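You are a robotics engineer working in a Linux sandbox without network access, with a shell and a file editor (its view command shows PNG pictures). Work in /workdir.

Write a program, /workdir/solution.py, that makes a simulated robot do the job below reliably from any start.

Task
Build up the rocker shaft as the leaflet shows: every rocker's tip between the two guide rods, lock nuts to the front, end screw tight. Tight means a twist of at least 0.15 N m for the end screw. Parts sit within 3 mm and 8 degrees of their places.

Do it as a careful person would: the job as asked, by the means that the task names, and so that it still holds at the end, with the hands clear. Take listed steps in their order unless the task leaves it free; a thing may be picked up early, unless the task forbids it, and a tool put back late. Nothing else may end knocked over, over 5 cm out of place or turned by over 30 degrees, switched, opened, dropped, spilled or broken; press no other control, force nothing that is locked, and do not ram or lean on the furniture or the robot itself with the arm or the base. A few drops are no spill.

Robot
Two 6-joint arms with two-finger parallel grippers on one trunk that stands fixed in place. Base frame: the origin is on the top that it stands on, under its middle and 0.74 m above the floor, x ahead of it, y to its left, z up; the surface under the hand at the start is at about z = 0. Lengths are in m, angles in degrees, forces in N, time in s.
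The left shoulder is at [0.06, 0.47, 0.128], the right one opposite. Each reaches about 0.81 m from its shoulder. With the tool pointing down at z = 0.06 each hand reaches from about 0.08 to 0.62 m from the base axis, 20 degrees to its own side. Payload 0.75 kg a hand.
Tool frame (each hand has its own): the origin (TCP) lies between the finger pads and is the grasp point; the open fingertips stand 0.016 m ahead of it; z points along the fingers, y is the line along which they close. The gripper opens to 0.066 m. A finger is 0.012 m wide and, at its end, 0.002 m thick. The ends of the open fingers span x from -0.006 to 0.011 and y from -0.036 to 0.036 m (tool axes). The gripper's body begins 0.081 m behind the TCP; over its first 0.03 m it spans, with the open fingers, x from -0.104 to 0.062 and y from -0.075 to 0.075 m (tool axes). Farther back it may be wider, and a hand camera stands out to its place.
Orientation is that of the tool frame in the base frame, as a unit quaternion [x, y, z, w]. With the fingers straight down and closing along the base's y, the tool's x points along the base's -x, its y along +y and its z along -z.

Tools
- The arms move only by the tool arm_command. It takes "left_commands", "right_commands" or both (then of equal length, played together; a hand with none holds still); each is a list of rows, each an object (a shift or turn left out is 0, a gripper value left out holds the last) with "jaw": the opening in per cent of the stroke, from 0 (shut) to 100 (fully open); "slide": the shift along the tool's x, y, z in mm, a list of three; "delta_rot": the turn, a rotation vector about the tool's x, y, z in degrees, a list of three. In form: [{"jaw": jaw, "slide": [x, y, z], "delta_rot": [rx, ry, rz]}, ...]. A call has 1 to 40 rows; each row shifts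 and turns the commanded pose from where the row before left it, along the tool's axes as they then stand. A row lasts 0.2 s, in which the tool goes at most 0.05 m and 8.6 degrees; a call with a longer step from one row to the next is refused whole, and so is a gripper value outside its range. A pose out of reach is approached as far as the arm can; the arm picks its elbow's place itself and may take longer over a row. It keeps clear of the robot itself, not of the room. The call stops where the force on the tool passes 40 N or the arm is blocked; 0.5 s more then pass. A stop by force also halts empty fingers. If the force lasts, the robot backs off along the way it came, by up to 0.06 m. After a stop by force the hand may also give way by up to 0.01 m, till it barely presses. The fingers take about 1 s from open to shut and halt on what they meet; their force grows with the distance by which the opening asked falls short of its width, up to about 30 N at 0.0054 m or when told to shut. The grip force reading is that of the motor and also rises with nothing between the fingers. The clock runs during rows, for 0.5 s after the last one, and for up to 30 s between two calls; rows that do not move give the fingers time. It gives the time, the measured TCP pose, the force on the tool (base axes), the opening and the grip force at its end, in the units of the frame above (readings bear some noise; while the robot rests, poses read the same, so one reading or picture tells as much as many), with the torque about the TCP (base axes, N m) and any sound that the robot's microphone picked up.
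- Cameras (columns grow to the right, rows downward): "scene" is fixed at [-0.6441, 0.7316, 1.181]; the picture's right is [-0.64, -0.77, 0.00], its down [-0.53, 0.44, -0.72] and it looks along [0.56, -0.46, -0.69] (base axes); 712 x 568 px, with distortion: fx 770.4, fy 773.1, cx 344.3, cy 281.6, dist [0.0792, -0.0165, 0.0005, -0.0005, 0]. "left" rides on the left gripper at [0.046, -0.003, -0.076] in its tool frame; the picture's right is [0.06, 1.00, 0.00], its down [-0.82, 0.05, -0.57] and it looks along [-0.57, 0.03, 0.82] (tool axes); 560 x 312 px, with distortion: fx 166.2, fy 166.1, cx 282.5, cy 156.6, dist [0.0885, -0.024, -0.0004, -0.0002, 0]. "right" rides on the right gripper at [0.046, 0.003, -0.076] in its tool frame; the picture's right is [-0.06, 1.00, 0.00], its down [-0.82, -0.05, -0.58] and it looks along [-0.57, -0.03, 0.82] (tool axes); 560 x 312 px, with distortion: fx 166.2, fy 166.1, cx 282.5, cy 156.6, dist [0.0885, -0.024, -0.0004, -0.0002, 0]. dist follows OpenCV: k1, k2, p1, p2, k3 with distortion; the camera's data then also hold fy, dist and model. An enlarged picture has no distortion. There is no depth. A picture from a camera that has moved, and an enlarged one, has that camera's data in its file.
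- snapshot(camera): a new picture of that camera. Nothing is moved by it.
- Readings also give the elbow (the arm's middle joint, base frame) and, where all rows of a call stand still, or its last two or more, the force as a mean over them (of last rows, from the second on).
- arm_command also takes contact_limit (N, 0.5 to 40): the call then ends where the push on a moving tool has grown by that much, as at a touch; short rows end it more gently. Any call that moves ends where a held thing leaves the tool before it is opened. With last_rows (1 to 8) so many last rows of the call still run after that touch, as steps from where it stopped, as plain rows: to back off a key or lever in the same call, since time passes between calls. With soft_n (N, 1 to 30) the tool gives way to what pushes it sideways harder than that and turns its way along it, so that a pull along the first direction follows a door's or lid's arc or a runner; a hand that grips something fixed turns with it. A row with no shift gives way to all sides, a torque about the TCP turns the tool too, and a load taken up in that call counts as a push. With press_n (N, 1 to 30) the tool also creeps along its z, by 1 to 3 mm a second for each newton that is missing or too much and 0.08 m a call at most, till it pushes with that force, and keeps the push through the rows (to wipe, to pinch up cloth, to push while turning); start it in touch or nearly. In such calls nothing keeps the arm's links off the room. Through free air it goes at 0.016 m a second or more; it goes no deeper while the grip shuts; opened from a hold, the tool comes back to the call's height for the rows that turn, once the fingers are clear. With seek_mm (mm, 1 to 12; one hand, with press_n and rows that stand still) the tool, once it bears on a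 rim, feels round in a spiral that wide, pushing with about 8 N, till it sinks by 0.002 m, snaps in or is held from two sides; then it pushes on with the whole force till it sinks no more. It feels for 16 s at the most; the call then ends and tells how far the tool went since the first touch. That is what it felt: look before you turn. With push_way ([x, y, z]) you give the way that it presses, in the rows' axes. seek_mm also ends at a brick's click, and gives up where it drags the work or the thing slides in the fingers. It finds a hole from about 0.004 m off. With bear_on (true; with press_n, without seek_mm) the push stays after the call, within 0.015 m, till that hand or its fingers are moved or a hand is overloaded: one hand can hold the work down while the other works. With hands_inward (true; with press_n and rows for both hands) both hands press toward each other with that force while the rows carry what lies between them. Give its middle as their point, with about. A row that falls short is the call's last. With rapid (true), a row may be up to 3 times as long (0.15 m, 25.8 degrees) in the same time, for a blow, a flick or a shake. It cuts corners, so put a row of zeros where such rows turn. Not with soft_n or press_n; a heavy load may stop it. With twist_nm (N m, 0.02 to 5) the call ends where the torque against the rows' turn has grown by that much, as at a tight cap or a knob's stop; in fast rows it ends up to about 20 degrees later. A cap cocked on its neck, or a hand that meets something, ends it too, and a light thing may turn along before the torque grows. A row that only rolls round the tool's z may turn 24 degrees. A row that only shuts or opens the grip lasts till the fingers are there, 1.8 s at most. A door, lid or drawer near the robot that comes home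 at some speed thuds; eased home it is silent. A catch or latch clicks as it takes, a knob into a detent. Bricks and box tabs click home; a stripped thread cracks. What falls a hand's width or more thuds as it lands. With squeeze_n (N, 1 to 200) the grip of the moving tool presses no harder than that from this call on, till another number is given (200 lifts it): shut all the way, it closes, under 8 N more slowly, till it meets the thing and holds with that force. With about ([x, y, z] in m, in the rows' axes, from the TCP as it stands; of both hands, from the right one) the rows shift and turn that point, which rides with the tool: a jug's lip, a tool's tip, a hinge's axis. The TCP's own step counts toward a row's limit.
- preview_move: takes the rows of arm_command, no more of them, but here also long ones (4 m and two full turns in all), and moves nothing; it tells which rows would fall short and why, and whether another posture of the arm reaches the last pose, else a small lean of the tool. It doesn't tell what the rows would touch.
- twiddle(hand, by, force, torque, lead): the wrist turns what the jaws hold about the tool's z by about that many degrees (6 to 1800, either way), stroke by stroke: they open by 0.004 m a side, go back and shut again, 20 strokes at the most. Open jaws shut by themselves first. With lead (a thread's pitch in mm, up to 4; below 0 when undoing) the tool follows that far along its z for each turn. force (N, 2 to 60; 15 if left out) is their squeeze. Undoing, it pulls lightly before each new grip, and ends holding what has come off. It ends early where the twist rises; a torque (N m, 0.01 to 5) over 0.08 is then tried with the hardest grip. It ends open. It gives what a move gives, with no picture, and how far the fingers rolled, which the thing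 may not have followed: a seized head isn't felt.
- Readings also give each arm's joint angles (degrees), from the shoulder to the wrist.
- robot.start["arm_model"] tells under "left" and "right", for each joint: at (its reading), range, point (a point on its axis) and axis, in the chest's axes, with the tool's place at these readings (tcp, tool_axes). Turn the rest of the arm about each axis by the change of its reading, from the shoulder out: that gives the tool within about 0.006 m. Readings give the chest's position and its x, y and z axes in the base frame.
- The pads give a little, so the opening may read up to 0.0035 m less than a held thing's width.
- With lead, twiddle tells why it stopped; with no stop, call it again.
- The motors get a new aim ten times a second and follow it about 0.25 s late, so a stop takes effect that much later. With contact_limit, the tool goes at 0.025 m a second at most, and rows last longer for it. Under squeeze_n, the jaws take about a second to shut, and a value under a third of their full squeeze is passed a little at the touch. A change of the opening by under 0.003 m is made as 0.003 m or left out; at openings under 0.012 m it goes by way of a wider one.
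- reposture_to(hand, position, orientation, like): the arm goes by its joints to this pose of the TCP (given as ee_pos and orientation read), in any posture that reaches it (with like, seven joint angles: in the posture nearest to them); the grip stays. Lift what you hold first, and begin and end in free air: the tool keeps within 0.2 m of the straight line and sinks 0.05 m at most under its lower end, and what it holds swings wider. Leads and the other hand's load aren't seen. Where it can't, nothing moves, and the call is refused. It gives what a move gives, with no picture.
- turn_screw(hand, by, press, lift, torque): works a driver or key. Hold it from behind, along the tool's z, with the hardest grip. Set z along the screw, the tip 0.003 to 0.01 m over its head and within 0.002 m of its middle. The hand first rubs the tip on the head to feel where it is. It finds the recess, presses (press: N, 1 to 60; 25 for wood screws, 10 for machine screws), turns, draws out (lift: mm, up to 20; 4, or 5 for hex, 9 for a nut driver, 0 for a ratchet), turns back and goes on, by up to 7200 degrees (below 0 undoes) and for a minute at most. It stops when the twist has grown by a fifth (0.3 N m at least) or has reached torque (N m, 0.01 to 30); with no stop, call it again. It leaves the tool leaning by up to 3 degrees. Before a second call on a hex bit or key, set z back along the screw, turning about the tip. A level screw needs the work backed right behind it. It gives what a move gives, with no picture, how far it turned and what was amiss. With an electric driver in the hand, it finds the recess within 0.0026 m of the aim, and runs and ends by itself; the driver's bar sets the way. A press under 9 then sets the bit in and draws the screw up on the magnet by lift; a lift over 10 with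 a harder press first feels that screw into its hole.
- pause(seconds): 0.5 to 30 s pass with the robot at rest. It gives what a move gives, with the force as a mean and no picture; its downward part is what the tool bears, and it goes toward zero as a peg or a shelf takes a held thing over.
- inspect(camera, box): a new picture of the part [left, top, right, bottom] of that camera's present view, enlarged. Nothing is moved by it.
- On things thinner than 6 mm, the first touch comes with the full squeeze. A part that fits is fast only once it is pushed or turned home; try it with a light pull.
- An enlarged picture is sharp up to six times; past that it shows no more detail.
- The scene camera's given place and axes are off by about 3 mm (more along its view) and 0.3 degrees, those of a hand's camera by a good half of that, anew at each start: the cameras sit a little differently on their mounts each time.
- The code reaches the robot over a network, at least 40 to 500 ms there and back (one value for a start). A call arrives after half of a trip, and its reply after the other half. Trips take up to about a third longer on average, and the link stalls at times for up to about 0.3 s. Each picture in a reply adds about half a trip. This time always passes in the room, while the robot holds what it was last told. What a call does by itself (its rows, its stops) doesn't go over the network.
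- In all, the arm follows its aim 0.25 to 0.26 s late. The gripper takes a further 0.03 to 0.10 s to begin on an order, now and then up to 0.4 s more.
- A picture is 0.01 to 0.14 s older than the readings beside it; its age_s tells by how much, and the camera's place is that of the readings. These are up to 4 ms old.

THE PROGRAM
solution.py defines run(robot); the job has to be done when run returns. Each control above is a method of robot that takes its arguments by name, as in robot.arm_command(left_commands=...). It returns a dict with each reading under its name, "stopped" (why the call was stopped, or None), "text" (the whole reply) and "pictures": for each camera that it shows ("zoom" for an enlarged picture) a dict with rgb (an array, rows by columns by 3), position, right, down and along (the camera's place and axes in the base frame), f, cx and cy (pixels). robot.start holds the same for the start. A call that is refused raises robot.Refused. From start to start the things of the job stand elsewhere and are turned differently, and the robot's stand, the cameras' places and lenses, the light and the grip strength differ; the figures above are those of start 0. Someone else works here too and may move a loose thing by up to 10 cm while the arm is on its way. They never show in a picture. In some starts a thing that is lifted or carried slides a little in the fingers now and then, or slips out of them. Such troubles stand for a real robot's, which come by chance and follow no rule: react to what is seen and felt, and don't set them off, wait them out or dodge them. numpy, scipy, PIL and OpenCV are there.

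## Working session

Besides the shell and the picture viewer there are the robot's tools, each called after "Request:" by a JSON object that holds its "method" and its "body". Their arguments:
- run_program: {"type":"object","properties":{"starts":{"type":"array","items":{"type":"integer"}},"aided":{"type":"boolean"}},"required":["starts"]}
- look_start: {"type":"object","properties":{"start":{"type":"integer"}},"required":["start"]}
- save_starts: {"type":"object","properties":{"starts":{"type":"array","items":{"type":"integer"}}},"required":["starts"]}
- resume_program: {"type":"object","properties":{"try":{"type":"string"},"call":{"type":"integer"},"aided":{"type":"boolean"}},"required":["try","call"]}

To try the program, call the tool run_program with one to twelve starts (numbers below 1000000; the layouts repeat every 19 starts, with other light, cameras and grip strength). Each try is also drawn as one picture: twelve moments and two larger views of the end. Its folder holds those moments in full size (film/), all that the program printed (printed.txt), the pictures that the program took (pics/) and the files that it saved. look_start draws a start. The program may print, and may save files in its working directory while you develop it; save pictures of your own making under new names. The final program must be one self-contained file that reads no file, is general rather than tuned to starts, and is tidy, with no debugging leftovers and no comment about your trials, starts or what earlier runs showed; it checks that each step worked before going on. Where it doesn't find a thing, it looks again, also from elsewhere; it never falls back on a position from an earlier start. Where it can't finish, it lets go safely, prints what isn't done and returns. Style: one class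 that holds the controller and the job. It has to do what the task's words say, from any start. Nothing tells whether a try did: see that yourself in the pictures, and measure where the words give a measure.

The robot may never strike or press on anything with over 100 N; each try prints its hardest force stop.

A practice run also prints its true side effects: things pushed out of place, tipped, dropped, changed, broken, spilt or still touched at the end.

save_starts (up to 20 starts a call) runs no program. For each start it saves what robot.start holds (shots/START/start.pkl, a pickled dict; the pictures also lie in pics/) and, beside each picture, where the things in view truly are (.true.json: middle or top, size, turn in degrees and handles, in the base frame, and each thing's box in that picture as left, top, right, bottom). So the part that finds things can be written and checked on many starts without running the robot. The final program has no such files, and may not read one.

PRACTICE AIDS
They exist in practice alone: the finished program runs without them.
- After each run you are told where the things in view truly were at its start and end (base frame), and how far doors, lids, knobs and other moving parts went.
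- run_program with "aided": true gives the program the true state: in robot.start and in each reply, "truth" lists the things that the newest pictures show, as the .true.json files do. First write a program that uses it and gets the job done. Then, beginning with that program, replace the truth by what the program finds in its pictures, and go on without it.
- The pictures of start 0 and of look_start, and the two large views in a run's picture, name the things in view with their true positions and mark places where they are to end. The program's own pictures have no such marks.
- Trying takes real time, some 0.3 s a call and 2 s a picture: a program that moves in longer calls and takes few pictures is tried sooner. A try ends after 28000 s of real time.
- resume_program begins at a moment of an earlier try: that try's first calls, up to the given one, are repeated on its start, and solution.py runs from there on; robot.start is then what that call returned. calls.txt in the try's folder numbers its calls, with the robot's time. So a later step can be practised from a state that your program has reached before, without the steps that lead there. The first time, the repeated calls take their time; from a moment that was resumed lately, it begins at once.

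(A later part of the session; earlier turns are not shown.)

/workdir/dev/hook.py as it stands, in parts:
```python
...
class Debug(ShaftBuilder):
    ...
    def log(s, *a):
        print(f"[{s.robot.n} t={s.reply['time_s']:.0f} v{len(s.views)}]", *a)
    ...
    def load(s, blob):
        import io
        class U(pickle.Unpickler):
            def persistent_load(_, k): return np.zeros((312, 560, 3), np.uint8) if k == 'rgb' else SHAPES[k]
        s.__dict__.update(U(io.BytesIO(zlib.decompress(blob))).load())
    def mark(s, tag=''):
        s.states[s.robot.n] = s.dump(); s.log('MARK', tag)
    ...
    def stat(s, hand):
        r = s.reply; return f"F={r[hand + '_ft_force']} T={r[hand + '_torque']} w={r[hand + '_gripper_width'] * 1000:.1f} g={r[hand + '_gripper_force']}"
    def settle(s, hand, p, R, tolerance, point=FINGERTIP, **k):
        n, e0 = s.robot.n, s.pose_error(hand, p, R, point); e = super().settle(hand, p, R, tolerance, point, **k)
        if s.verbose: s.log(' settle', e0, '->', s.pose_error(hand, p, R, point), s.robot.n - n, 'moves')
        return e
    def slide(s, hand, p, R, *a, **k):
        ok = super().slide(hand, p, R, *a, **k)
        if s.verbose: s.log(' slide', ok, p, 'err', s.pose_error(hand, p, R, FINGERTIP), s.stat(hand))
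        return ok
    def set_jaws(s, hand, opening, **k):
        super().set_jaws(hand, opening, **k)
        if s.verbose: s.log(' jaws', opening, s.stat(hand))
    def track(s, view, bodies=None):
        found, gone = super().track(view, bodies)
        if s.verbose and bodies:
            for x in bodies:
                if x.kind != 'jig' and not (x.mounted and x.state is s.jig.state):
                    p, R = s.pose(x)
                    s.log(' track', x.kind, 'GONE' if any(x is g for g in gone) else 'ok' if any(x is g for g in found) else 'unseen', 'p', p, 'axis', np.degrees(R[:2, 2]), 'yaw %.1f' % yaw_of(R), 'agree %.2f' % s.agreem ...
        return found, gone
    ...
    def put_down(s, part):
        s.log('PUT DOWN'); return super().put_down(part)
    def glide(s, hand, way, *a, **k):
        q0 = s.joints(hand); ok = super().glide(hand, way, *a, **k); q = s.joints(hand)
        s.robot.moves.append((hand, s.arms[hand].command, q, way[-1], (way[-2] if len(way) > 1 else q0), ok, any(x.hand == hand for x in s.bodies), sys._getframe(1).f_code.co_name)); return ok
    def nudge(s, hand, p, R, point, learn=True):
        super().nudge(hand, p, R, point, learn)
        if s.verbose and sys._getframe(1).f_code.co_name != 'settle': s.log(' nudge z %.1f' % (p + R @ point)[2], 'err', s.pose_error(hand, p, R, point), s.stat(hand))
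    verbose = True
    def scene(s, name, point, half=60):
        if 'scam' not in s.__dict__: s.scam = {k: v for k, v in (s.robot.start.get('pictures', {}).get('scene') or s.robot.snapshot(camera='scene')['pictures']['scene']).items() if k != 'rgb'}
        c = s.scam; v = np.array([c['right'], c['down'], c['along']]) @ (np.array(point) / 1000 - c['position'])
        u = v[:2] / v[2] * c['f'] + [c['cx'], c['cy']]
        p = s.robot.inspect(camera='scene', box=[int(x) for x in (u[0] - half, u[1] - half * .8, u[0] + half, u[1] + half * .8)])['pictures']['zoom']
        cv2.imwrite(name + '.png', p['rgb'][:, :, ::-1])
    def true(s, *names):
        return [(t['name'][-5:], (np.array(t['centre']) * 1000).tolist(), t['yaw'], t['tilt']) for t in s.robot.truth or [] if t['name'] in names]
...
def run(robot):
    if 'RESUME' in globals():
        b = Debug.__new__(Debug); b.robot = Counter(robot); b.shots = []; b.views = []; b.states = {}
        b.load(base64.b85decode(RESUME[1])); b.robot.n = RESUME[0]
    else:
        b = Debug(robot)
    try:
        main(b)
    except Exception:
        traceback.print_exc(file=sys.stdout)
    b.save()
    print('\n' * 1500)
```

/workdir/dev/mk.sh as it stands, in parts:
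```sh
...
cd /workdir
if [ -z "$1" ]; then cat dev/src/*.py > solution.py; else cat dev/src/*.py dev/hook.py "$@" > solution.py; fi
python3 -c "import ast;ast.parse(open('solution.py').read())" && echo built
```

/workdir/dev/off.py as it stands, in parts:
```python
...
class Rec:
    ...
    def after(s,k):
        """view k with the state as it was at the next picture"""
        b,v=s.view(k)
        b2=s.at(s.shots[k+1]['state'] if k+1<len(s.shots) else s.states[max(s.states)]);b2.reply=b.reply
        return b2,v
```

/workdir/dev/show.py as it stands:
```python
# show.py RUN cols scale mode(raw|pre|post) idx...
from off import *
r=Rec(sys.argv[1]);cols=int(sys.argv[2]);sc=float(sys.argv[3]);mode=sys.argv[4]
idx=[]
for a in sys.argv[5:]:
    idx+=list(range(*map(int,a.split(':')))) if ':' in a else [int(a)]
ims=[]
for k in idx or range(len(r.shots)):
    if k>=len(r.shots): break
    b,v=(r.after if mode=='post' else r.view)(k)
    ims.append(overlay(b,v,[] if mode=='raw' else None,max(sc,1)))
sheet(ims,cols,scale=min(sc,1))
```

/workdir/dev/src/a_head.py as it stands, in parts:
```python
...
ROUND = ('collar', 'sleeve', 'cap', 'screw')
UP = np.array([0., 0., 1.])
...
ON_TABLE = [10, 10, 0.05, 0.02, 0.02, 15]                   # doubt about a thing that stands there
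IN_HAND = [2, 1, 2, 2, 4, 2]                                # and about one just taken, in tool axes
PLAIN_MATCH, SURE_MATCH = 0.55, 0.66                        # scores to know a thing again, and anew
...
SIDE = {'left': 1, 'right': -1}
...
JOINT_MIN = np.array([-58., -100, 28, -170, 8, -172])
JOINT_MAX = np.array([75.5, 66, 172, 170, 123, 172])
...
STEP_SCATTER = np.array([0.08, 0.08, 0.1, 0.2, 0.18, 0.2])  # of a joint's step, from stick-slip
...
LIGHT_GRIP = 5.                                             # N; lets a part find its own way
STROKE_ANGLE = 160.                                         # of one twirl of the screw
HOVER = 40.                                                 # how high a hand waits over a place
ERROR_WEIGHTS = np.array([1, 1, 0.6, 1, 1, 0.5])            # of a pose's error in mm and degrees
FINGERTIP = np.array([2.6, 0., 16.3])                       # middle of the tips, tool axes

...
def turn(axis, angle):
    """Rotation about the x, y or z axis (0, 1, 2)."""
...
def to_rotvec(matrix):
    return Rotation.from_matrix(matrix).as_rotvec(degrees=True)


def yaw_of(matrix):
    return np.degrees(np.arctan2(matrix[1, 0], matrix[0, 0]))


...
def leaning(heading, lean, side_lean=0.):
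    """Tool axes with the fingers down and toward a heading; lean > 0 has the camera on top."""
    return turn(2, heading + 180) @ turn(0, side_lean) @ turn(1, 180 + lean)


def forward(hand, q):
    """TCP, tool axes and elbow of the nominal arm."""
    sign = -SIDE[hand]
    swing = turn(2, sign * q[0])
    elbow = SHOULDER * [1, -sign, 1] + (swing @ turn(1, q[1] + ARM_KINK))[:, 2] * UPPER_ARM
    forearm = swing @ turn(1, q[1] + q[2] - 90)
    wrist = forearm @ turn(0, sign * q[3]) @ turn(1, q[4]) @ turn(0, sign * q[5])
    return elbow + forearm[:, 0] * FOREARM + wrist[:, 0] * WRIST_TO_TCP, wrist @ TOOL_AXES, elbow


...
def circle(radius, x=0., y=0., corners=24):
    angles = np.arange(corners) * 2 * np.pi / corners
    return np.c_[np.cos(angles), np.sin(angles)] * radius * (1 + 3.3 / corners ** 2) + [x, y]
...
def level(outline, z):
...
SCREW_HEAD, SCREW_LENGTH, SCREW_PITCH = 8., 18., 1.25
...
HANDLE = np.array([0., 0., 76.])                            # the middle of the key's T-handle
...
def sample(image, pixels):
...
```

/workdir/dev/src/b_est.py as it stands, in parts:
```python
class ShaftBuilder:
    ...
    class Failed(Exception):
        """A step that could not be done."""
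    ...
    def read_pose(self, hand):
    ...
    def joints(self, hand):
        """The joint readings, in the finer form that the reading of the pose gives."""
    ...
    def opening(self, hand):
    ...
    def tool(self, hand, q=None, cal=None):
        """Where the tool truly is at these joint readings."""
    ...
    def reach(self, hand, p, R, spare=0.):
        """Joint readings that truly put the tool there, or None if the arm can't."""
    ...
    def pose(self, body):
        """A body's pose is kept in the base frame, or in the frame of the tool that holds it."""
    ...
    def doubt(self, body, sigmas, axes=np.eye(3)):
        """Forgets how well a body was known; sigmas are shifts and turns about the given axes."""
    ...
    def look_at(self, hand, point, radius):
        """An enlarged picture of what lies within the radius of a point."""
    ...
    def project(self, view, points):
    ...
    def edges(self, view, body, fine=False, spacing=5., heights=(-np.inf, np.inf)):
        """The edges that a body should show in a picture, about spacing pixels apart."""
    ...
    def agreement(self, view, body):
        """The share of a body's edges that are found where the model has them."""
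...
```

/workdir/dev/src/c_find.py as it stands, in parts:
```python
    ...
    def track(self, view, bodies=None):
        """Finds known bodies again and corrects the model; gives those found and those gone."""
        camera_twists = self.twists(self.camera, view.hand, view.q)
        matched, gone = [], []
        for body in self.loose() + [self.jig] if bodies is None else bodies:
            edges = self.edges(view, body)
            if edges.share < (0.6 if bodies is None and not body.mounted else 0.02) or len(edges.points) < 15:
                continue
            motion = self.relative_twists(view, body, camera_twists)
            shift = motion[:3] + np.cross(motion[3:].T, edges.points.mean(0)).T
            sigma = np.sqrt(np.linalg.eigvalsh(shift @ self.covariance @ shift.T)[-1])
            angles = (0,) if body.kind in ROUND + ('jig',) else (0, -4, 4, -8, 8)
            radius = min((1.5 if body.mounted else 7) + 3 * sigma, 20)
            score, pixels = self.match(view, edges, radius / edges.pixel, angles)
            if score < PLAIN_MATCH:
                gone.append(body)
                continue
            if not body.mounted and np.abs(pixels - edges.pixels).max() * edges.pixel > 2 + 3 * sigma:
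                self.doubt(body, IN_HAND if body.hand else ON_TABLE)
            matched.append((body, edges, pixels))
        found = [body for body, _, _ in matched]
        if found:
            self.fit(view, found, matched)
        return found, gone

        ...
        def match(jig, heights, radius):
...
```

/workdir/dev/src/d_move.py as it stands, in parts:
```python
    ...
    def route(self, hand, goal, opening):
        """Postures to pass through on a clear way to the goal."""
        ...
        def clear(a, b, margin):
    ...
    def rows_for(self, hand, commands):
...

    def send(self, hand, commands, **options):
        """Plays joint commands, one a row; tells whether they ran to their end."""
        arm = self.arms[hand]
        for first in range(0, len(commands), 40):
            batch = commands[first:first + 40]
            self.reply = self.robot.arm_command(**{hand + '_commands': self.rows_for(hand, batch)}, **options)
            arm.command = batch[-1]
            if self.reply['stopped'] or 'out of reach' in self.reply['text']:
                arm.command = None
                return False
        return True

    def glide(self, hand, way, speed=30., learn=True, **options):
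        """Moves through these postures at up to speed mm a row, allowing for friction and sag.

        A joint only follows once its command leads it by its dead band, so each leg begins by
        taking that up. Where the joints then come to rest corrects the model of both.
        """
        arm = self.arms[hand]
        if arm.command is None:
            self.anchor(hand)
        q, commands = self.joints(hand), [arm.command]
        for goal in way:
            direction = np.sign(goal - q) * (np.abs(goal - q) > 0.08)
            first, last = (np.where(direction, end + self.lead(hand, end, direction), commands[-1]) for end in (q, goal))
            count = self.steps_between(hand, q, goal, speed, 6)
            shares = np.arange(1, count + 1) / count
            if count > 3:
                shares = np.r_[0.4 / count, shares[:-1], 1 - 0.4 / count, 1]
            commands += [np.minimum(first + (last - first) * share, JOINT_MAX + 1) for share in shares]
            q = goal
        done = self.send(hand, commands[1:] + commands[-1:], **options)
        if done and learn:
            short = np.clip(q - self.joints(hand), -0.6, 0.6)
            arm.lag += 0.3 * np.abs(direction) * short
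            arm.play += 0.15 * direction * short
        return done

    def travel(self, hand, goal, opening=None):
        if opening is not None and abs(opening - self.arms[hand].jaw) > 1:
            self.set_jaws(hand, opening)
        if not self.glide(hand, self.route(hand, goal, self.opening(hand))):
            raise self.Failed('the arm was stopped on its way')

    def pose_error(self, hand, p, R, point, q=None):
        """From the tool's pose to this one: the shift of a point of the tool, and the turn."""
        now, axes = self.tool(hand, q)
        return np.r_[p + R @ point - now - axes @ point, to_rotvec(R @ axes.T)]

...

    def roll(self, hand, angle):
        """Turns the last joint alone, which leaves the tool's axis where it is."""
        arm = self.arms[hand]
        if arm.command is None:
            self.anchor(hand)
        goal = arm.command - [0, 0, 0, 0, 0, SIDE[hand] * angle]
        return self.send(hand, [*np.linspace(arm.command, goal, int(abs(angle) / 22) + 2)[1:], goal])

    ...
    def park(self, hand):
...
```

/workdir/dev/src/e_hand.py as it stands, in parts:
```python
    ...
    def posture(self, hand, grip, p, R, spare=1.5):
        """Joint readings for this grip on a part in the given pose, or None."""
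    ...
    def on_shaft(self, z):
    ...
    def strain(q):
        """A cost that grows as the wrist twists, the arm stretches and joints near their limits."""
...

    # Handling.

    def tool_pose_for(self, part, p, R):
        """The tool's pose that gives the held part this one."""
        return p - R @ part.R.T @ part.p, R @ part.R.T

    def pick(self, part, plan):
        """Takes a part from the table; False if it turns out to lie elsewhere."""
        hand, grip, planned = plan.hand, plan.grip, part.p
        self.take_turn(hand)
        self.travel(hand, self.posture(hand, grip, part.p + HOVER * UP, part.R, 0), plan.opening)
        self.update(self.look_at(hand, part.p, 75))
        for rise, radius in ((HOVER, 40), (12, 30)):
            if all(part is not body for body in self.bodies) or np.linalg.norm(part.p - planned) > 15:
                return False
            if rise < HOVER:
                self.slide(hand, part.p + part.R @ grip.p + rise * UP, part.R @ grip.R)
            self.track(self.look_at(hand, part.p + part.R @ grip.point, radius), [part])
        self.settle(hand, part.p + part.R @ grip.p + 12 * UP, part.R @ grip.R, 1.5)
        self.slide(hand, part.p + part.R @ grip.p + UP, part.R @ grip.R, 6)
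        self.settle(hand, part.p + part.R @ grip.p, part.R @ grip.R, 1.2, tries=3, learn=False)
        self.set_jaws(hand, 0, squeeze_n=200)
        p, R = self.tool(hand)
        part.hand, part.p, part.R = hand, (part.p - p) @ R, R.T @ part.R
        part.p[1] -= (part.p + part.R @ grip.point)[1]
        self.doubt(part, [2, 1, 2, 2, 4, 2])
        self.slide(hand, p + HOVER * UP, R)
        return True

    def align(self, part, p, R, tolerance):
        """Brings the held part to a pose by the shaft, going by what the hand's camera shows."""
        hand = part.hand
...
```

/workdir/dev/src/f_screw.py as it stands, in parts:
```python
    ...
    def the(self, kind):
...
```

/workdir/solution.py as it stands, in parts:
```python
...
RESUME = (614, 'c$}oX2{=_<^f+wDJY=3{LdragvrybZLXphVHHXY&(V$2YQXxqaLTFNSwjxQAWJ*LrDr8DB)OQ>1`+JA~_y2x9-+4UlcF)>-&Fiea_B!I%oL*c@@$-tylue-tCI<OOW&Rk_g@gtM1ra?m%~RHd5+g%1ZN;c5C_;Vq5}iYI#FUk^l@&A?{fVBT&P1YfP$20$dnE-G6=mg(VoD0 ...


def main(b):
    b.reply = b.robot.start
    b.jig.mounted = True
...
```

View /workdir/v/a.png

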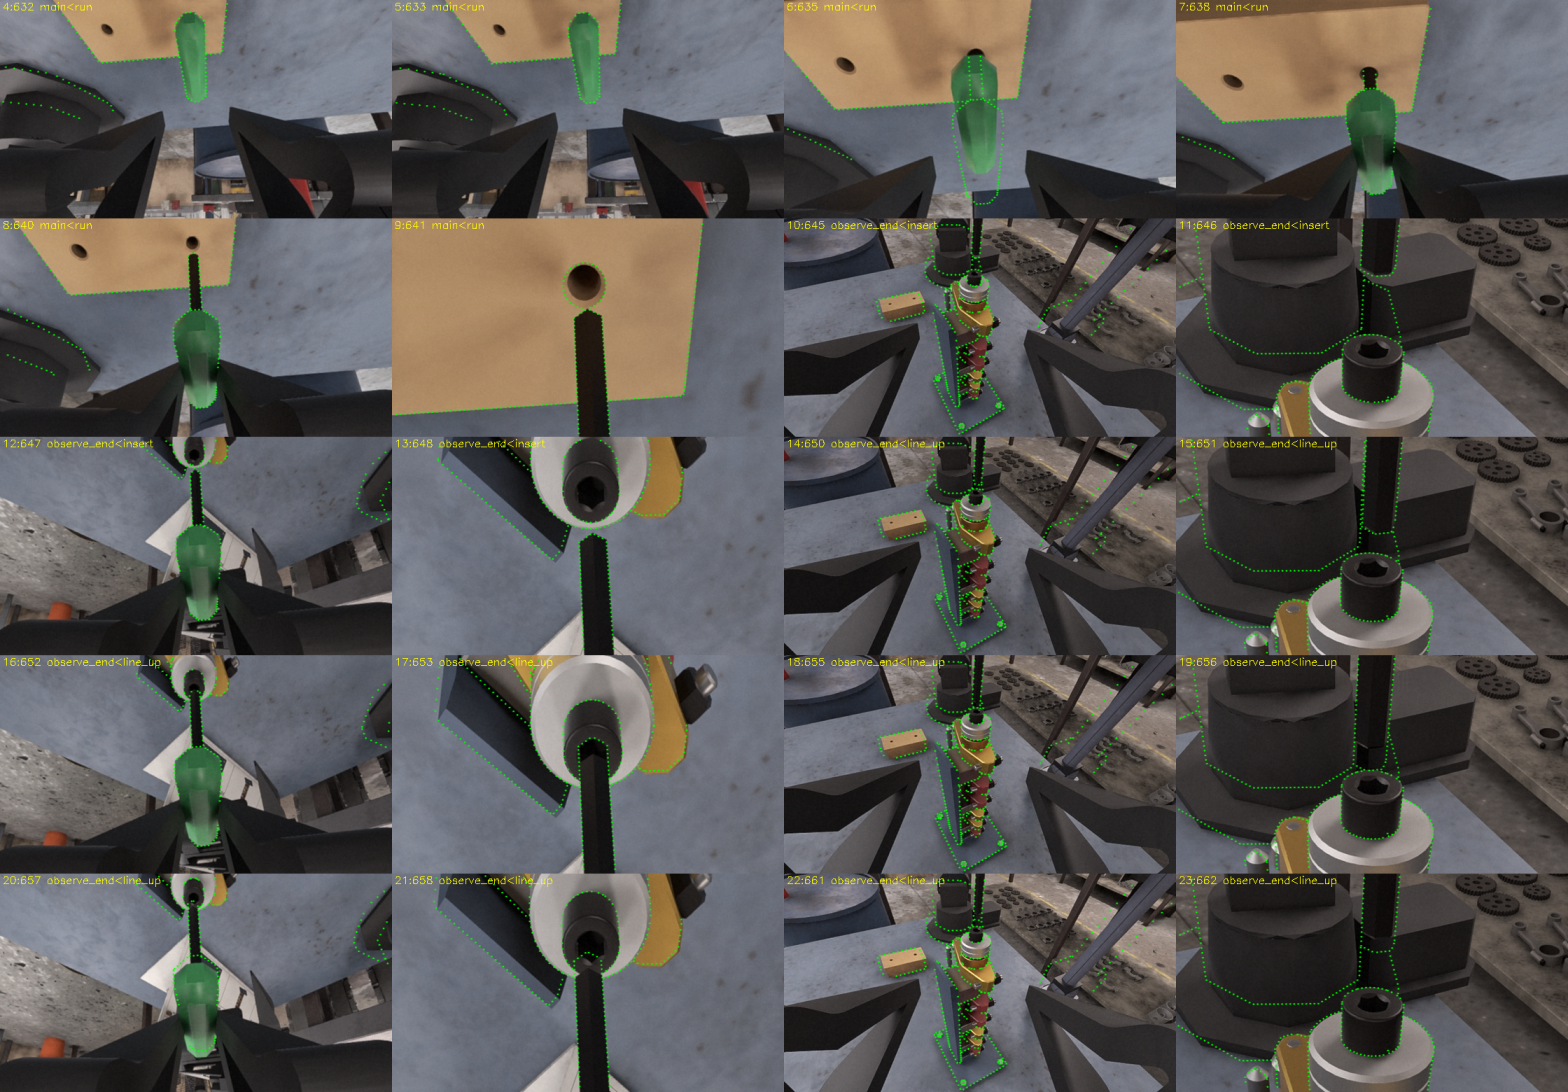

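```bash
cd /workdir; python3 dev/show.py 026 4 0.7 post 25 27 29 31 33 35 37 39 41 43 45 46; cat > dev/t14.py <<'EOF'
from off import *
r=Rec(sys.argv[1])
for k in range(int(sys.argv[2]),len(r.shots)):
    b,v=r.after(k);key=b.the('key');screw=b.the('screw');p,R=b.pose(key)
    t=[t for t in r.shots[k]['truth'] or [] if t['name']=='hex key']
    print(k,r.shots[k]['n'],v.hand[0],'tip',p-screw.p-8*UP,'axis',np.degrees(R[:2,2]),'yaw %.1f'%yaw_of(R),'in hand',key.p,to_rotvec(key.R),'agree %.2f'%b.agreement(v,key),t and (t[0]['centre'],t[0]['yaw'],t[0]['tilt']))
EOF
cd dev; python3 t14.py 026 7
```

```text
7 638 r tip [  82.5  -335.51 -267.28] axis [0.29 0.76] yaw -93.2 in hand [45.61 -1.59 75.74] [  -0.12 -145.61   -0.19] agree 0.90 ([0.327, -0.332, 0.048], -94.0, 1)
8 640 r tip [  82.79 -336.09 -226.12] axis [0.33 1.07] yaw -93.1 in hand [45.35 -1.58 76.25] [  -0.21 -145.69   -0.17] agree 1.00 ([0.328, -0.332, 0.089], -94.0, 1)
9 641 r tip [  82.68 -336.19 -225.99] axis [0.3  1.07] yaw -93.1 in hand [45.3  -1.51 76.32] [  -0.19 -145.7    -0.09] agree 1.00 ([0.328, -0.332, 0.09], -94.0, 1)
10 645 l tip [ 2.    2.64 14.95] axis [-0.38 -0.1 ] yaw 47.6 in hand [45.3  -1.52 76.28] [  -0.19 -145.71   -0.09] agree 0.93 ([0.25, 0.006, 0.331], 47.0, 1)
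11 646 l tip [ 1.65  2.52 16.78] axis [-0.47 -0.28] yaw 47.6 in hand [45.29 -1.51 76.03] [  -0.21 -145.76   -0.11] agree 0.96 ([0.25, 0.006, 0.331], 47.0, 1)
12 647 r tip [ 1.14  2.22 16.37] axis [-0.39 -0.22] yaw 47.6 in hand [45.38 -1.5  75.94] [  -0.19 -145.77   -0.11] agree 0.94 ([0.25, 0.006, 0.331], 47.0, 1)
13 648 r tip [ 0.94  1.93 16.19] axis [-0.36 -0.2 ] yaw 47.6 in hand [45.5  -1.45 75.76] [  -0.19 -145.75   -0.07] agree 1.00 ([0.25, 0.006, 0.331], 47.0, 1)
14 650 l tip [-0.81 -0.15  7.43] axis [0.17 0.12] yaw 47.5 in hand [45.5  -1.44 75.74] [  -0.19 -145.75   -0.08] agree 0.95 ([0.248, 0.005, 0.323], 47.0, 1)
15 651 l tip [-0.98 -0.26  8.08] axis [0.12 0.06] yaw 47.5 in hand [45.52 -1.44 75.63] [  -0.21 -145.77   -0.1 ] agree 0.89 ([0.248, 0.005, 0.323], 47.0, 1)
16 652 r tip [-1.24 -0.12  7.89] axis [0.17 0.06] yaw 47.5 in hand [45.53 -1.43 75.67] [  -0.21 -145.76   -0.1 ] agree 0.90 ([0.248, 0.004, 0.323], 47.0, 1)
17 653 r tip [-2.81 -1.82  6.1 ] axis [1.23 1.19] yaw 47.5 in hand [48.49 -1.3  75.83] [  -0.23 -144.2    -0.03] agree 0.98 ([0.248, 0.004, 0.323], 47.0, 1)
18 655 l tip [1.8  1.3  5.49] axis [-0.48 -0.36] yaw 48.7 in hand [48.56 -1.32 78.66] [  -0.33 -145.11   -0.03] agree 1.00 ([0.251, 0.006, 0.324], 48.0, 1)
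19 656 l tip [1.81 1.24 5.59] axis [-1.27 -1.18] yaw 48.3 in hand [48.55 -1.34 78.58] [   0.09 -146.25   -0.22] agree 1.00 ([0.251, 0.006, 0.324], 48.0, 1)
20 657 r tip [1.76 1.25 5.59] axis [-0.3   0.09] yaw 49.0 in hand [48.55 -1.34 78.46] [  -0.84 -144.66   -0.07] agree 0.68 ([0.251, 0.006, 0.324], 48.0, 1)
21 658 r tip [1.74 1.14 5.51] axis [-0.25  0.08] yaw 48.9 in hand [48.6  -1.32 78.4 ] [  -0.68 -144.64   -0.03] agree 0.85 ([0.251, 0.006, 0.324], 48.0, 1)
22 661 l tip [-0.36 -0.08  9.21] axis [-0.03 -0.57] yaw 48.6 in hand [48.6  -1.33 78.4 ] [  -0.68 -144.64   -0.03] agree 0.89 ([0.249, 0.004, 0.328], 47.0, 1)
23 662 l tip [-0.58 -0.64 10.96] axis [-0.17 -0.77] yaw 48.6 in hand [48.58 -1.33 77.93] [  -0.69 -144.75   -0.05] agree 0.84 ([0.249, 0.004, 0.328], 47.0, 1)
24 663 r tip [-1.06 -0.46 10.62] axis [-0.07 -0.71] yaw 48.7 in hand [48.59 -1.34 77.92] [  -0.83 -144.7    -0.05] agree 0.63 ([0.249, 0.004, 0.328], 47.0, 1)
25 664 r tip [ 0.35  1.3  12.15] axis [ 0.12 -0.85] yaw 48.7 in hand [45.72 -1.23 77.9 ] [  -0.7  -144.71    0.23] agree 1.00 ([0.249, 0.004, 0.328], 47.0, 1)
26 673 l tip [ 0.39 -0.63  3.7 ] axis [-0.58 -0.84] yaw 48.2 in hand [45.68 -1.22 76.48] [  -0.61 -146.19    0.14] agree 1.00 ([0.249, 0.004, 0.318], 47.0, 1)
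27 674 l tip [ 0.37 -0.73  3.9 ] axis [-2.17 -2.39] yaw 47.3 in hand [45.64 -1.25 76.28] [   0.41 -148.41   -0.34] agree 0.94 ([0.249, 0.004, 0.318], 47.0, 1)
28 675 r tip [ 0.25 -0.79  3.99] axis [-0.32 -0.42] yaw 47.8 in hand [45.7  -1.25 76.07] [  -0.13 -145.7    -0.07] agree 0.83 ([0.249, 0.004, 0.318], 47.0, 1)
29 676 r tip [ 0.36 -0.87  3.99] axis [-0.32 -0.42] yaw 47.8 in hand [45.72 -1.18 76.  ] [  -0.13 -145.69   -0.  ] agree 0.98 ([0.25, 0.004, 0.318], 47.0, 1)
30 684 l tip [ 2.65 -0.55  2.28] axis [ 1.33 -0.1 ] yaw 48.0 in hand [44.72 -2.86 76.9 ] [   0.29 -144.69    1.74] agree 0.43 ([0.249, 0.005, 0.317], 47.0, 1)
31 685 l tip [ 0.81 -0.33  3.76] axis [3.91 0.08] yaw 48.0 in hand [44.74 -1.62 75.21] [   0.99 -142.79    3.88] agree 0.73 ([0.249, 0.005, 0.317], 47.0, 1)
32 686 r tip [-3.27 -6.45 -0.05] axis [3.23 5.03] yaw 48.8 in hand [53.03 -2.17 74.59] [  -1.86 -139.62   -0.54] agree 0.70 ([0.249, 0.005, 0.317], 47.0, 1)
33 687 r tip [-1.09 -1.84  2.98] axis [3.87 4.16] yaw 49.0 in hand [47.07 -1.14 74.7 ] [  -1.62 -139.87    0.73] agree 0.98 ([0.249, 0.005, 0.318], 47.0, 1)
34 696 l tip [ 2.43 -1.64  6.4 ] axis [ 4.19 -0.72] yaw 48.0 in hand [44.6  -3.25 71.87] [   0.24 -136.88    4.99] agree 0.50 ([0.247, 0.003, 0.317], 47.0, 5)
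35 697 l tip [-8.57 -2.86 20.07] axis [ 2.72 -2.27] yaw 47.9 in hand [42.9   1.88 57.74] [   0.04 -138.86    4.42] agree 0.75 ([0.247, 0.003, 0.317], 47.0, 5)
36 698 r tip [-16.04 -13.99  14.7 ] axis [2.41 0.7 ] yaw 48.7 in hand [55.12  0.25 53.42] [  -1.78 -137.2     2.19] agree 0.53 ([0.247, 0.003, 0.317], 47.0, 5)
37 699 r tip [-10.89 -10.63  19.49] axis [2.69 1.49] yaw 48.1 in hand [47.31 -1.04 53.55] [  -1.15 -136.46    1.58] agree 0.66 ([0.247, 0.003, 0.317], 47.0, 5)
38 708 l tip [ 3.14  1.73 -4.76] axis [10.16 16.88] yaw 48.4 in hand [48.69 -2.28 58.65] [  -4.14 -116.72   -2.47] agree 0.96 ([0.257, 0.014, 0.299], 47.0, 9)
39 709 l tip [ 3.16  1.56 -4.68] axis [ 9.6  15.68] yaw 48.6 in hand [48.73 -2.35 58.54] [  -4.02 -118.07   -2.  ] agree 0.89 ([0.257, 0.014, 0.299], 47.0, 9)
40 710 r tip [ 3.33  2.26 -4.47] axis [ 9.57 15.57] yaw 48.7 in hand [48.46 -2.82 58.84] [  -4.06 -118.09   -2.04] agree 0.41 ([0.257, 0.014, 0.3], 47.0, 9)
41 711 r tip [ 5.35  6.62 -5.66] axis [7.09 9.95] yaw 50.5 in hand [45.93 -1.39 62.25] [  -4.69 -124.12    0.99] agree 0.74 ([0.257, 0.014, 0.3], 47.0, 9)
42 714 l tip [-0.21  0.4  -4.17] axis [-0.98  1.22] yaw 55.5 in hand [45.63 -2.19 62.42] [  -5.59 -125.     -0.73] agree 1.00 ([0.249, 0.006, 0.303], 51.0, 27)
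43 715 l tip [-0.42  0.46 -4.16] axis [0.46 0.29] yaw 55.5 in hand [45.68 -2.07 62.36] [  -4.66 -124.91    1.13] agree 0.87 ([0.249, 0.006, 0.303], 51.0, 27)
44 716 r tip [ 0.1   1.44 -5.5 ] axis [ 0.14 -0.49] yaw 54.7 in hand [46.08 -2.13 63.92] [  -3.68 -125.75    0.87] agree 0.55 ([0.249, 0.006, 0.303], 51.0, 27)
45 717 r tip [-1.16  3.33 -4.34] axis [ 1.02 -1.8 ] yaw 54.5 in hand [248.3    5.08 269.03] [ 2.15  0.08 54.51] agree 0.45 ([0.249, 0.007, 0.303], 51.0, 27)
46 720 r tip [-1.16  3.33 -4.34] axis [ 1.02 -1.8 ] yaw 54.5 in hand [248.3    5.08 269.03] [ 2.15  0.08 54.51] agree 0.56 ([0.104, -0.215, 0.01], -14.0, 86)
```

View /workdir/v/a.png

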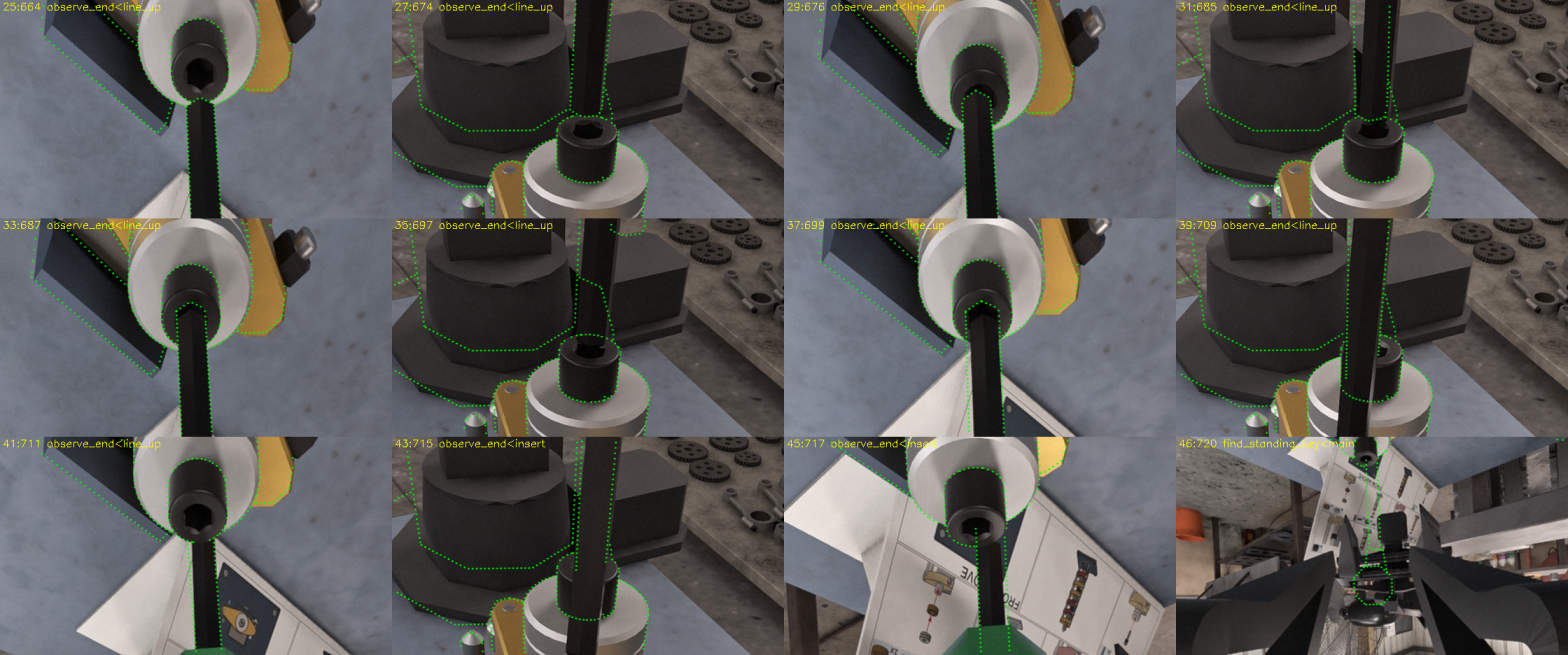

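```bash
cd /workdir; python3 - <<'EOF'
p='dev/src/c_find.py';s=open(p).read()
old=s[s.index("            angles = (0,) if body.kind in ROUND + ('jig',)"):s.index("        found = [body for body, _, _ in matched]")]
s=s.replace(old,'''            angles = (0,) if body.kind in ROUND + ('jig', 'key') else (0, -4, 4, -8, 8)
            score, pixels = self.match(view, edges, min(1.5 + 3 * sigma, 20) / edges.pixel, angles)
            if not body.mounted and score < 0.8:
                shifted = self.match(view, edges, min(8 + 3 * sigma, 20) / edges.pixel, angles)
                if shifted[0] > max(score + 0.1, PLAIN_MATCH):
                    score, pixels = shifted
                    self.doubt(body, IN_HAND if body.hand else ON_TABLE)
            if score < PLAIN_MATCH:
                gone.append(body)
            else:
                matched.append((body, edges, pixels))
''')
open(p,'w').write(s)

p='dev/src/d_move.py';s=open(p).read()
old=s[s.index("    def pose_error("):s.index("    def slide(")]
s=s.replace(old,'''    def pose_error(self, hand, aim, q=None):
        """From the tool's pose to the aim: the shift of the aim's point of the tool and the turn, weighted."""
        p, R = self.tool(hand, q)
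        return np.r_[aim.p + aim.R @ aim.point - p - R @ aim.point, to_rotvec(aim.R @ R.T)] * aim.weights

    def misfit(self, hand, aim):
        return np.linalg.norm(self.pose_error(hand, aim))

    def nudge(self, hand, aim, learn=True):
        """One short move toward an aim. Each joint that moves adds scatter, so only those that pay do."""
        q = self.joints(hand)
        error = self.pose_error(hand, aim, q)
        rates = np.array([error - self.pose_error(hand, aim, q + step) for step in 0.5 * np.eye(6)]).T / 0.5
        options = []
        for chosen in (list(c) for count in range(1, 7) for c in combinations(range(6), count)):
            step = np.zeros(6)
            step[chosen] = np.linalg.lstsq(rates[:, chosen], error, rcond=1e-3)[0]
            step = np.clip(q + step, JOINT_MIN - 0.5, JOINT_MAX + 0.5) - q
            scatter = np.sum((rates * STEP_SCATTER)[:, chosen] ** 2) + 0.01 * step @ step
            options.append((np.sum((error - rates @ step) ** 2) + 0.5 * scatter, step))
        if not self.glide(hand, [q + min(options, key=lambda option: option[0])[1]], 4, learn):
            raise self.Failed('the arm was stopped')

    def settle(self, hand, aim, tolerance, tries=6, learn=True):
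        """Brings the tool to an aim close by."""
        for _ in range(tries):
            if self.misfit(hand, aim) < tolerance:
                break
            self.nudge(hand, aim, learn)

''')
old=s[s.index("    def slide("):s.index("    def roll(")]
s=s.replace(old,'''    def slide(self, hand, aim, speed=10., learn=True):
        """Moves the tool to an aim along a straight line."""
        start = self.tool(hand)[0]
        count = int(np.linalg.norm(aim.p - start) / 45) + 1
        way = [self.reach(hand, start + (aim.p - start) * (k + 1) / count, aim.R, -0.8) for k in range(count)]
        if any(q is None for q in way):
            raise self.Failed('a place is out of reach')
        if not self.glide(hand, way, speed, learn):
            raise self.Failed('the arm was stopped')

    def shift(self, hand, by, speed=10.):
        p, R = self.tool(hand)
        self.slide(hand, aim_at(p + by, R), speed)

''')
s=s.replace('''        if not self.glide(hand, self.route(hand, goal, self.opening(hand))):''','''        if goal is None:
            raise self.Failed('a place is out of reach')
        if not self.glide(hand, self.route(hand, goal, self.opening(hand))):''')
s=s.replace("def glide(self, hand, way, speed=30., learn=True, **options):","def glide(self, hand, way, speed=30., learn=True):").replace("commands[1:] + commands[-1:], **options)","commands[1:] + commands[-1:])")
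s=s.replace("def send(self, hand, commands, **options):","def send(self, hand, commands):").replace("self.rows_for(hand, batch)}, **options)","self.rows_for(hand, batch)})")
open(p,'w').write(s)

p='dev/src/a_head.py';s=open(p).read()
s=s.replace('''ERROR_WEIGHTS = np.array([1, 1, 0.6, 1, 1, 0.5])            # of a pose's error in mm and degrees
''','''SQUARELY = np.array([1, 1, 0.6, 1, 1, 0.5])                 # weights of a pose's error in mm and degrees
CENTRED = np.array([1, 1, 0.25, 0.3, 0.3, 0.25])
''')
s=s.replace('''def forward(hand, q):''','''def aim_at(p, R, point=FINGERTIP, weights=SQUARELY):
    """A pose for the tool, with the point of the tool that matters and how its errors count."""
    return Record(p=p, R=R, point=point, weights=weights)


def forward(hand, q):''')
open(p,'w').write(s)

p='dev/hook.py';s=open(p).read()
old=s[s.index("    def settle(s"):s.index("    def set_jaws(s")]
s=s.replace(old,'''    def err(s, hand, aim): return s.pose_error(hand, aim) / aim.weights
    def settle(s, hand, aim, *a, **k):
        n, e0 = s.robot.n, s.err(hand, aim); super().settle(hand, aim, *a, **k)
        if s.verbose and s.robot.n > n: s.log(' settle', e0, '->', s.err(hand, aim), s.robot.n - n, 'moves')
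    def slide(s, hand, aim, *a, **k):
        super().slide(hand, aim, *a, **k)
        if s.verbose: s.log(' slide', aim.p, 'err', s.err(hand, aim), s.stat(hand))
''')
old=s[s.index("    def nudge(s"):s.index("    verbose = True")]
s=s.replace(old,'''    def nudge(s, hand, aim, learn=True):
        super().nudge(hand, aim, learn)
        if s.verbose and sys._getframe(1).f_code.co_name != 'settle': s.log(' nudge z %.1f' % (aim.p + aim.R @ aim.point)[2], 'err', s.err(hand, aim), s.stat(hand))
''')
s=s.replace("        b.load(base64.b85decode(RESUME[1])); b.robot.n = RESUME[0]","        b.load(base64.b85decode(RESUME[1])); b.robot.n = RESUME[0]; b.__dict__.pop('verbose', 0)")
open(p,'w').write(s)
EOF
cat > dev/src/f_screw.py <<'EOF'

    # The end screw and its key.

    def the(self, kind):
        return next((body for body in self.bodies if body.kind == kind), None)

    def insert(self, thing, seat, R, depth, tolerance):
        """Lowers the held screw or key so deep into the hole in the seat's top.

        Both are dark, so their ends are only measured from higher up, where they stand clear.
        """
        hand, end = thing.hand, min(solid.low[2] for solid in thing.form.solids)
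        landmarks = [seat] + [part for part in self.stack[-3:] if part is not seat]

        def mouth():
            return seat.p + seat.form.height * UP

        def aim(height):
            return self.aim_for(thing, mouth() + (height - end) * UP, R, end * UP, CENTRED)

        self.travel(hand, self.reach_aim(hand, aim(16)))
        for _ in range(8):
            self.see_held(thing, landmarks)
            self.track(self.look_at(hand, mouth() + 8 * UP, 20), [thing] + landmarks)
            self.nudge(hand, aim(7))
            for _ in range(4):
                self.settle(hand, aim(2.5), 0.8 * tolerance)
                self.track(self.look_at(hand, mouth(), 20), landmarks)
                if self.misfit(hand, aim(2.5)) < tolerance:
                    break
            for height in (-1.5, -min(depth, 6)):
                self.nudge(hand, aim(height), False)
            self.see_held(thing, landmarks)
            if self.pose(thing)[0][2] + end < mouth()[2] - 2.5:
                break
            self.shift(hand, 16 * UP, 4)
        else:
            raise self.Failed(f'the {thing.kind} did not go into its hole')
        if depth > 6:
            self.set_jaws(hand, 0, squeeze_n=LIGHT_GRIP)
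            for height in np.linspace(-6, -depth, int(depth / 8) + 1)[1:]:
                self.nudge(hand, aim(height), False)

    def upright(self, point, depth):
        """The hand that stands most upright over a point, and its axes, with the point so deep between the tips."""
        options = []
        for hand, lean, swing in product(SIDE, range(0, 34, 2), range(-60, 45, 10)):
            R = leaning(SIDE[hand] * (90 + swing), -lean)
            postures = [self.reach(hand, point + rise * UP - R[:, 2] * (FINGERTIP[2] - depth), R, 1.5) for rise in (0, 20)]
            if all(q is not None for q in postures):
                options.append((lean ** 2 / 60 + self.strain(postures[0]), hand, R @ turn(2, SIDE[hand] * postures[0][5])))
        if not options:
            raise self.Failed('no hand reaches over the screw')
        return min(options, key=lambda option: option[0])[1:]

    @staticmethod
    def aim_along(point, R, depth):
        """The aim that has the point on the last joint's axis, so deep between the fingertips."""
        inside = (FINGERTIP[2] - depth) * UP
        return aim_at(point - R @ inside, R, inside, CENTRED * [1, 1, 2.5, 1, 1, 0.5])

    def gauge_screw(self, screw, hand):
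        """Measures how high the screw stands, and turns its model to the corners of its socket."""
        screw.p = self.on_shaft(screw.p[2])
        self.doubt(screw, [0.2, 0.2, 1.5, 0.1, 0.1, 0.1])
        if not self.sees(self.look_at(hand, screw.p, 26), screw, self.stack[-3:]):
            raise self.Failed('the screw is not in the shaft')
        view = self.look_at(hand, screw.p + SCREW_HEAD * UP, 10)
        self.track(view, [screw, self.stack[-1]])
        rings = [level(circle(radius, corners=96), SCREW_HEAD - 0.4) + screw.p for radius in np.linspace(2.7, 3.5, 6)]
        shades = sample(view.smooth, self.project(view, np.array(rings))).sum((0, 2))
        screw.R = turn(2, -np.degrees(np.angle(-np.fft.fft(shades)[6])) / 6)

    def twirl(self, screw, hand, R, angles):
        """Turns the screw's head between the fingertips by each angle, and then looks at it."""
        aim = self.aim_along(screw.p + SCREW_HEAD * UP, R @ turn(2, -STROKE_ANGLE / 2), 4)
        self.slide(hand, aim, 5)
        self.settle(hand, aim, 1)
        for angle in angles:
            self.set_jaws(hand, 0, squeeze_n=10)
            whole = self.opening(hand) > 8 and self.roll(hand, angle)
            self.set_jaws(hand, 21)
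            if not whole:
                break
            screw.p = screw.p - angle / 360 * SCREW_PITCH * UP
            self.roll(hand, -angle)
        self.set_jaws(hand, 28)
        self.slide(hand, self.aim_along(screw.p + (SCREW_HEAD + 14) * UP, aim.R, 4), 5)
        self.gauge_screw(screw, hand)

    def key_turns(self, hand, grip, screw):
        """The yaws in which this grip can bring the key down into the screw, the best first."""
        options = []
        for yaw in range(-180, 180, 2):
            postures = [self.posture(hand, grip, screw.p + (SCREW_HEAD + rise) * UP, turn(2, yaw)) for rise in (-5, 16)]
            if all(q is not None for q in postures):
                options.append((self.strain(postures[1]), yaw))
        return [yaw for _, yaw in sorted(options)]

    def twist(self, hand):
        """The torque against a clockwise turn of the last joint, with that joint's friction."""
        return -np.dot(self.reply[hand + '_torque'], self.read_pose(hand)[1][:, 2])

    def find_standing_key(self, key, hand):
        self.doubt(key, [0.4, 0.4, 1.5, 1.5, 1.5, 6])
        if not self.sees(self.look_at(hand, key.p + key.R @ HANDLE - 25 * UP, 60), key, self.stack[-2:]):
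            raise self.Failed('the key is not in the screw')
EOF
python3 - <<'EOF'
p='/workdir/dev/src/e_hand.py';s=open(p).read()
a=s.index('    # Handling.')
s=s[:a]+'''    # Handling.

    @staticmethod
    def aim_for(part, p, R, point=np.zeros(3), weights=SQUARELY):
        """The aim that gives the held part this pose; point is the part's point that matters."""
        return aim_at(p - R @ part.R.T @ part.p, R @ part.R.T, part.p + part.R @ point, weights)

    def reach_aim(self, hand, aim):
        return self.reach(hand, aim.p, aim.R)

    @staticmethod
    def grip_on(part, width):
        """The grip as it truly is."""
        return Record(p=-part.p @ part.R, R=part.R.T, width=width)

    def sees(self, view, body, landmarks=()):
        return any(found is body for found in self.track(view, [body, *landmarks])[0])

    def see_held(self, part, landmarks=()):
        """Measures how a part sits in the fingers."""
        p, R = self.pose(part)
        view = self.look_at(part.hand, p + R[:, 2] * part.form.height / 2, 30 + part.form.height / 3)
        if not self.sees(view, part, landmarks):
            raise self.Failed(f'the {part.kind} is not where the hand took it')

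    def let_go(self, part, opening):
        hand = part.hand
        part.p, part.R = self.pose(part)
        part.hand = None
        self.set_jaws(hand, opening)
'''
open(p,'w').write(s)
EOF
cat > dev/e11.py <<'EOF'


def main(b):
    block, screw, key = b.the('block'), b.the('screw'), b.the('key')
    hand = key.hand
    turns = b.key_turns(hand, b.grip_on(key, 16), screw)
    yaw = next(y for y in turns if abs((y - yaw_of(screw.R) + 30) % 60 - 30) <= 1)
    b.park('left')
    b.insert(key, screw, turn(2, yaw), 4.5, 0.6)
    b.log(b.true('hex key', 'end screw'))
    b.mark('inserted')
    b.let_go(key, 36); key.mounted = True
    b.find_standing_key(key, hand); b.log(b.true('hex key', 'end screw'))
    b.scene('s', key.p + 30 * UP, 40)
    b.mark('standing')
EOF
cd dev; python3 res.py 026 641; cd ..; dev/mk.sh dev/resume.txt dev/e11.py
```

```text
built
```

Request:
{"method": "resume_program", "body": {"try": "026_start7", "call": 641, "aided": true}}

```text
start 7: the program ran to its end; ended at 1366 s after 179 calls; force stops 0; side effects: rs intake2 was dropped, not set down; rs exhaust2 was dropped, not set down; rs stand2 was dropped, not set down; picture: runs/027_start7/film.png
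truly, at the start (base frame, m): thrust collar middle [0.097, -0.033, 0.005], turned -120.0 degrees; exhaust rocker middle [0.124, 0.127, 0.008], turned -63.0 degrees; shaft pedestal middle [0.143, -0.201, 0.01], turned -114.0 degrees; intake rocker middle [0.2, 0.155, 0.008], turned -93.0 degrees; spacer sleeve middle [0.088, -0.121, 0.01], turned -106.0 degrees; intake rocker middle [0.267, 0.147, 0.008], turned -75.0 degrees; shaft pedestal middle [0.264, -0.183, 0.01], turned -77.0 degrees; exhaust rocker middle [0.211, 0.269, 0.008], turned -80.0 degrees; spacer sleeve middle [0.167, -0.272, 0.01], turned -98.0 degrees; exhaust rocker middle [0.334, 0.253, 0.008], turned -87.0 degrees; shaft pedestal middle [0.431, -0.16, 0.01], turned -104.0 degrees; intake rocker middle [0.342, 0.09, 0.008], turned -79.0 degrees; thrust collar middle [0.368, -0.086, 0.005], turned -73.0 degrees; shaft end cap middle [0.415, -0.227, 0.006], turned -56.0 degrees; end screw middle [0.257, -0.327, 0.031], turned -95.0 degrees; hex key middle [0.327, -0.332, 0.048], turned -95.0 degrees
truly, at the end (base frame, m): thrust collar middle [0.25, 0.005, 0.247], turned -166.0 degrees; exhaust rocker middle [0.248, 0.0, 0.198], turned -95.0 degrees; shaft pedestal middle [0.257, 0.005, 0.144], turned -90.0 degrees; intake rocker middle [0.249, -0.001, 0.126], turned -92.0 degrees; spacer sleeve middle [0.25, 0.005, 0.18], turned 144.0 degrees; intake rocker middle [0.249, -0.001, 0.234], turned -91.0 degrees; shaft pedestal middle [0.257, 0.005, 0.216], turned -91.0 degrees; exhaust rocker middle [0.249, -0.001, 0.162], turned -90.0 degrees; spacer sleeve middle [0.25, 0.005, 0.108], turned 119.0 degrees; exhaust rocker middle [0.249, -0.001, 0.054], turned -89.0 degrees; shaft pedestal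 middle [0.257, 0.005, 0.072], turned -90.0 degrees; intake rocker middle [0.249, -0.001, 0.09], turned -90.0 degrees; shaft end cap middle [0.25, 0.005, 0.259], turned -141.0 degrees; end screw middle [0.25, 0.005, 0.26], turned -103.0 degrees; hex key middle [0.251, 0.007, 0.31], turned 46.0 degrees; leaflet middle [0.532, 0.383, 0.133], turned -91.0 degrees
2   1.67]
[815 t=1361 v34]  nudge z 271.8 err [-0.38  1.38 -0.12  3.22 -0.77  0.43] F=[-4.8, -13.7, -7.9] T=[0.15, -0.03, -0.15] w=14.9 g=26.0
[816 t=1362 v34]  nudge z 268.8 err [-1.64 -0.75  0.76  2.99 -1.31  1.47] F=[0.6, 1.5, 5.2] T=[-0.16, -0.07, 0.04] w=14.9 g=25.7
[817 t=1362 v35]  track key ok p [250.88   2.75 268.15] axis [1.37 2.91] yaw 46.5 agree 0.94 inhand [45.26 -1.29 76.66] jig [249.12   1.67]
[817 t=1362 v35]  track screw unseen p [249.44   1.73 265.33] axis [ 0.07 -0.06] yaw -12.8 agree 1.00   jig [249.12   1.67]
[817 t=1362 v35] [('screw', [250.0, 5.0, 260.0], -103.0, 0), ('x key', [251.0, 7.0, 311.0], 46.0, 3)]
[817 t=1362 v35] MARK inserted
[818 t=1364 v35]  jaws 36 F=[-0.3, -4.8, -1.7] T=[0.06, -0.13, 0.08] w=35.9 g=0.0
[819 t=1364 v36]  track key ok p [250.71   2.83 266.91] axis [1.34 2.35] yaw 46.6 agree 0.97   jig [249.14   1.66]
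[819 t=1364 v36] [('screw', [250.0, 5.0, 260.0], -103.0, 0), ('x key', [251.0, 7.0, 310.0], 46.0, 3)]
[820 t=1364 v36] MARK standing
```

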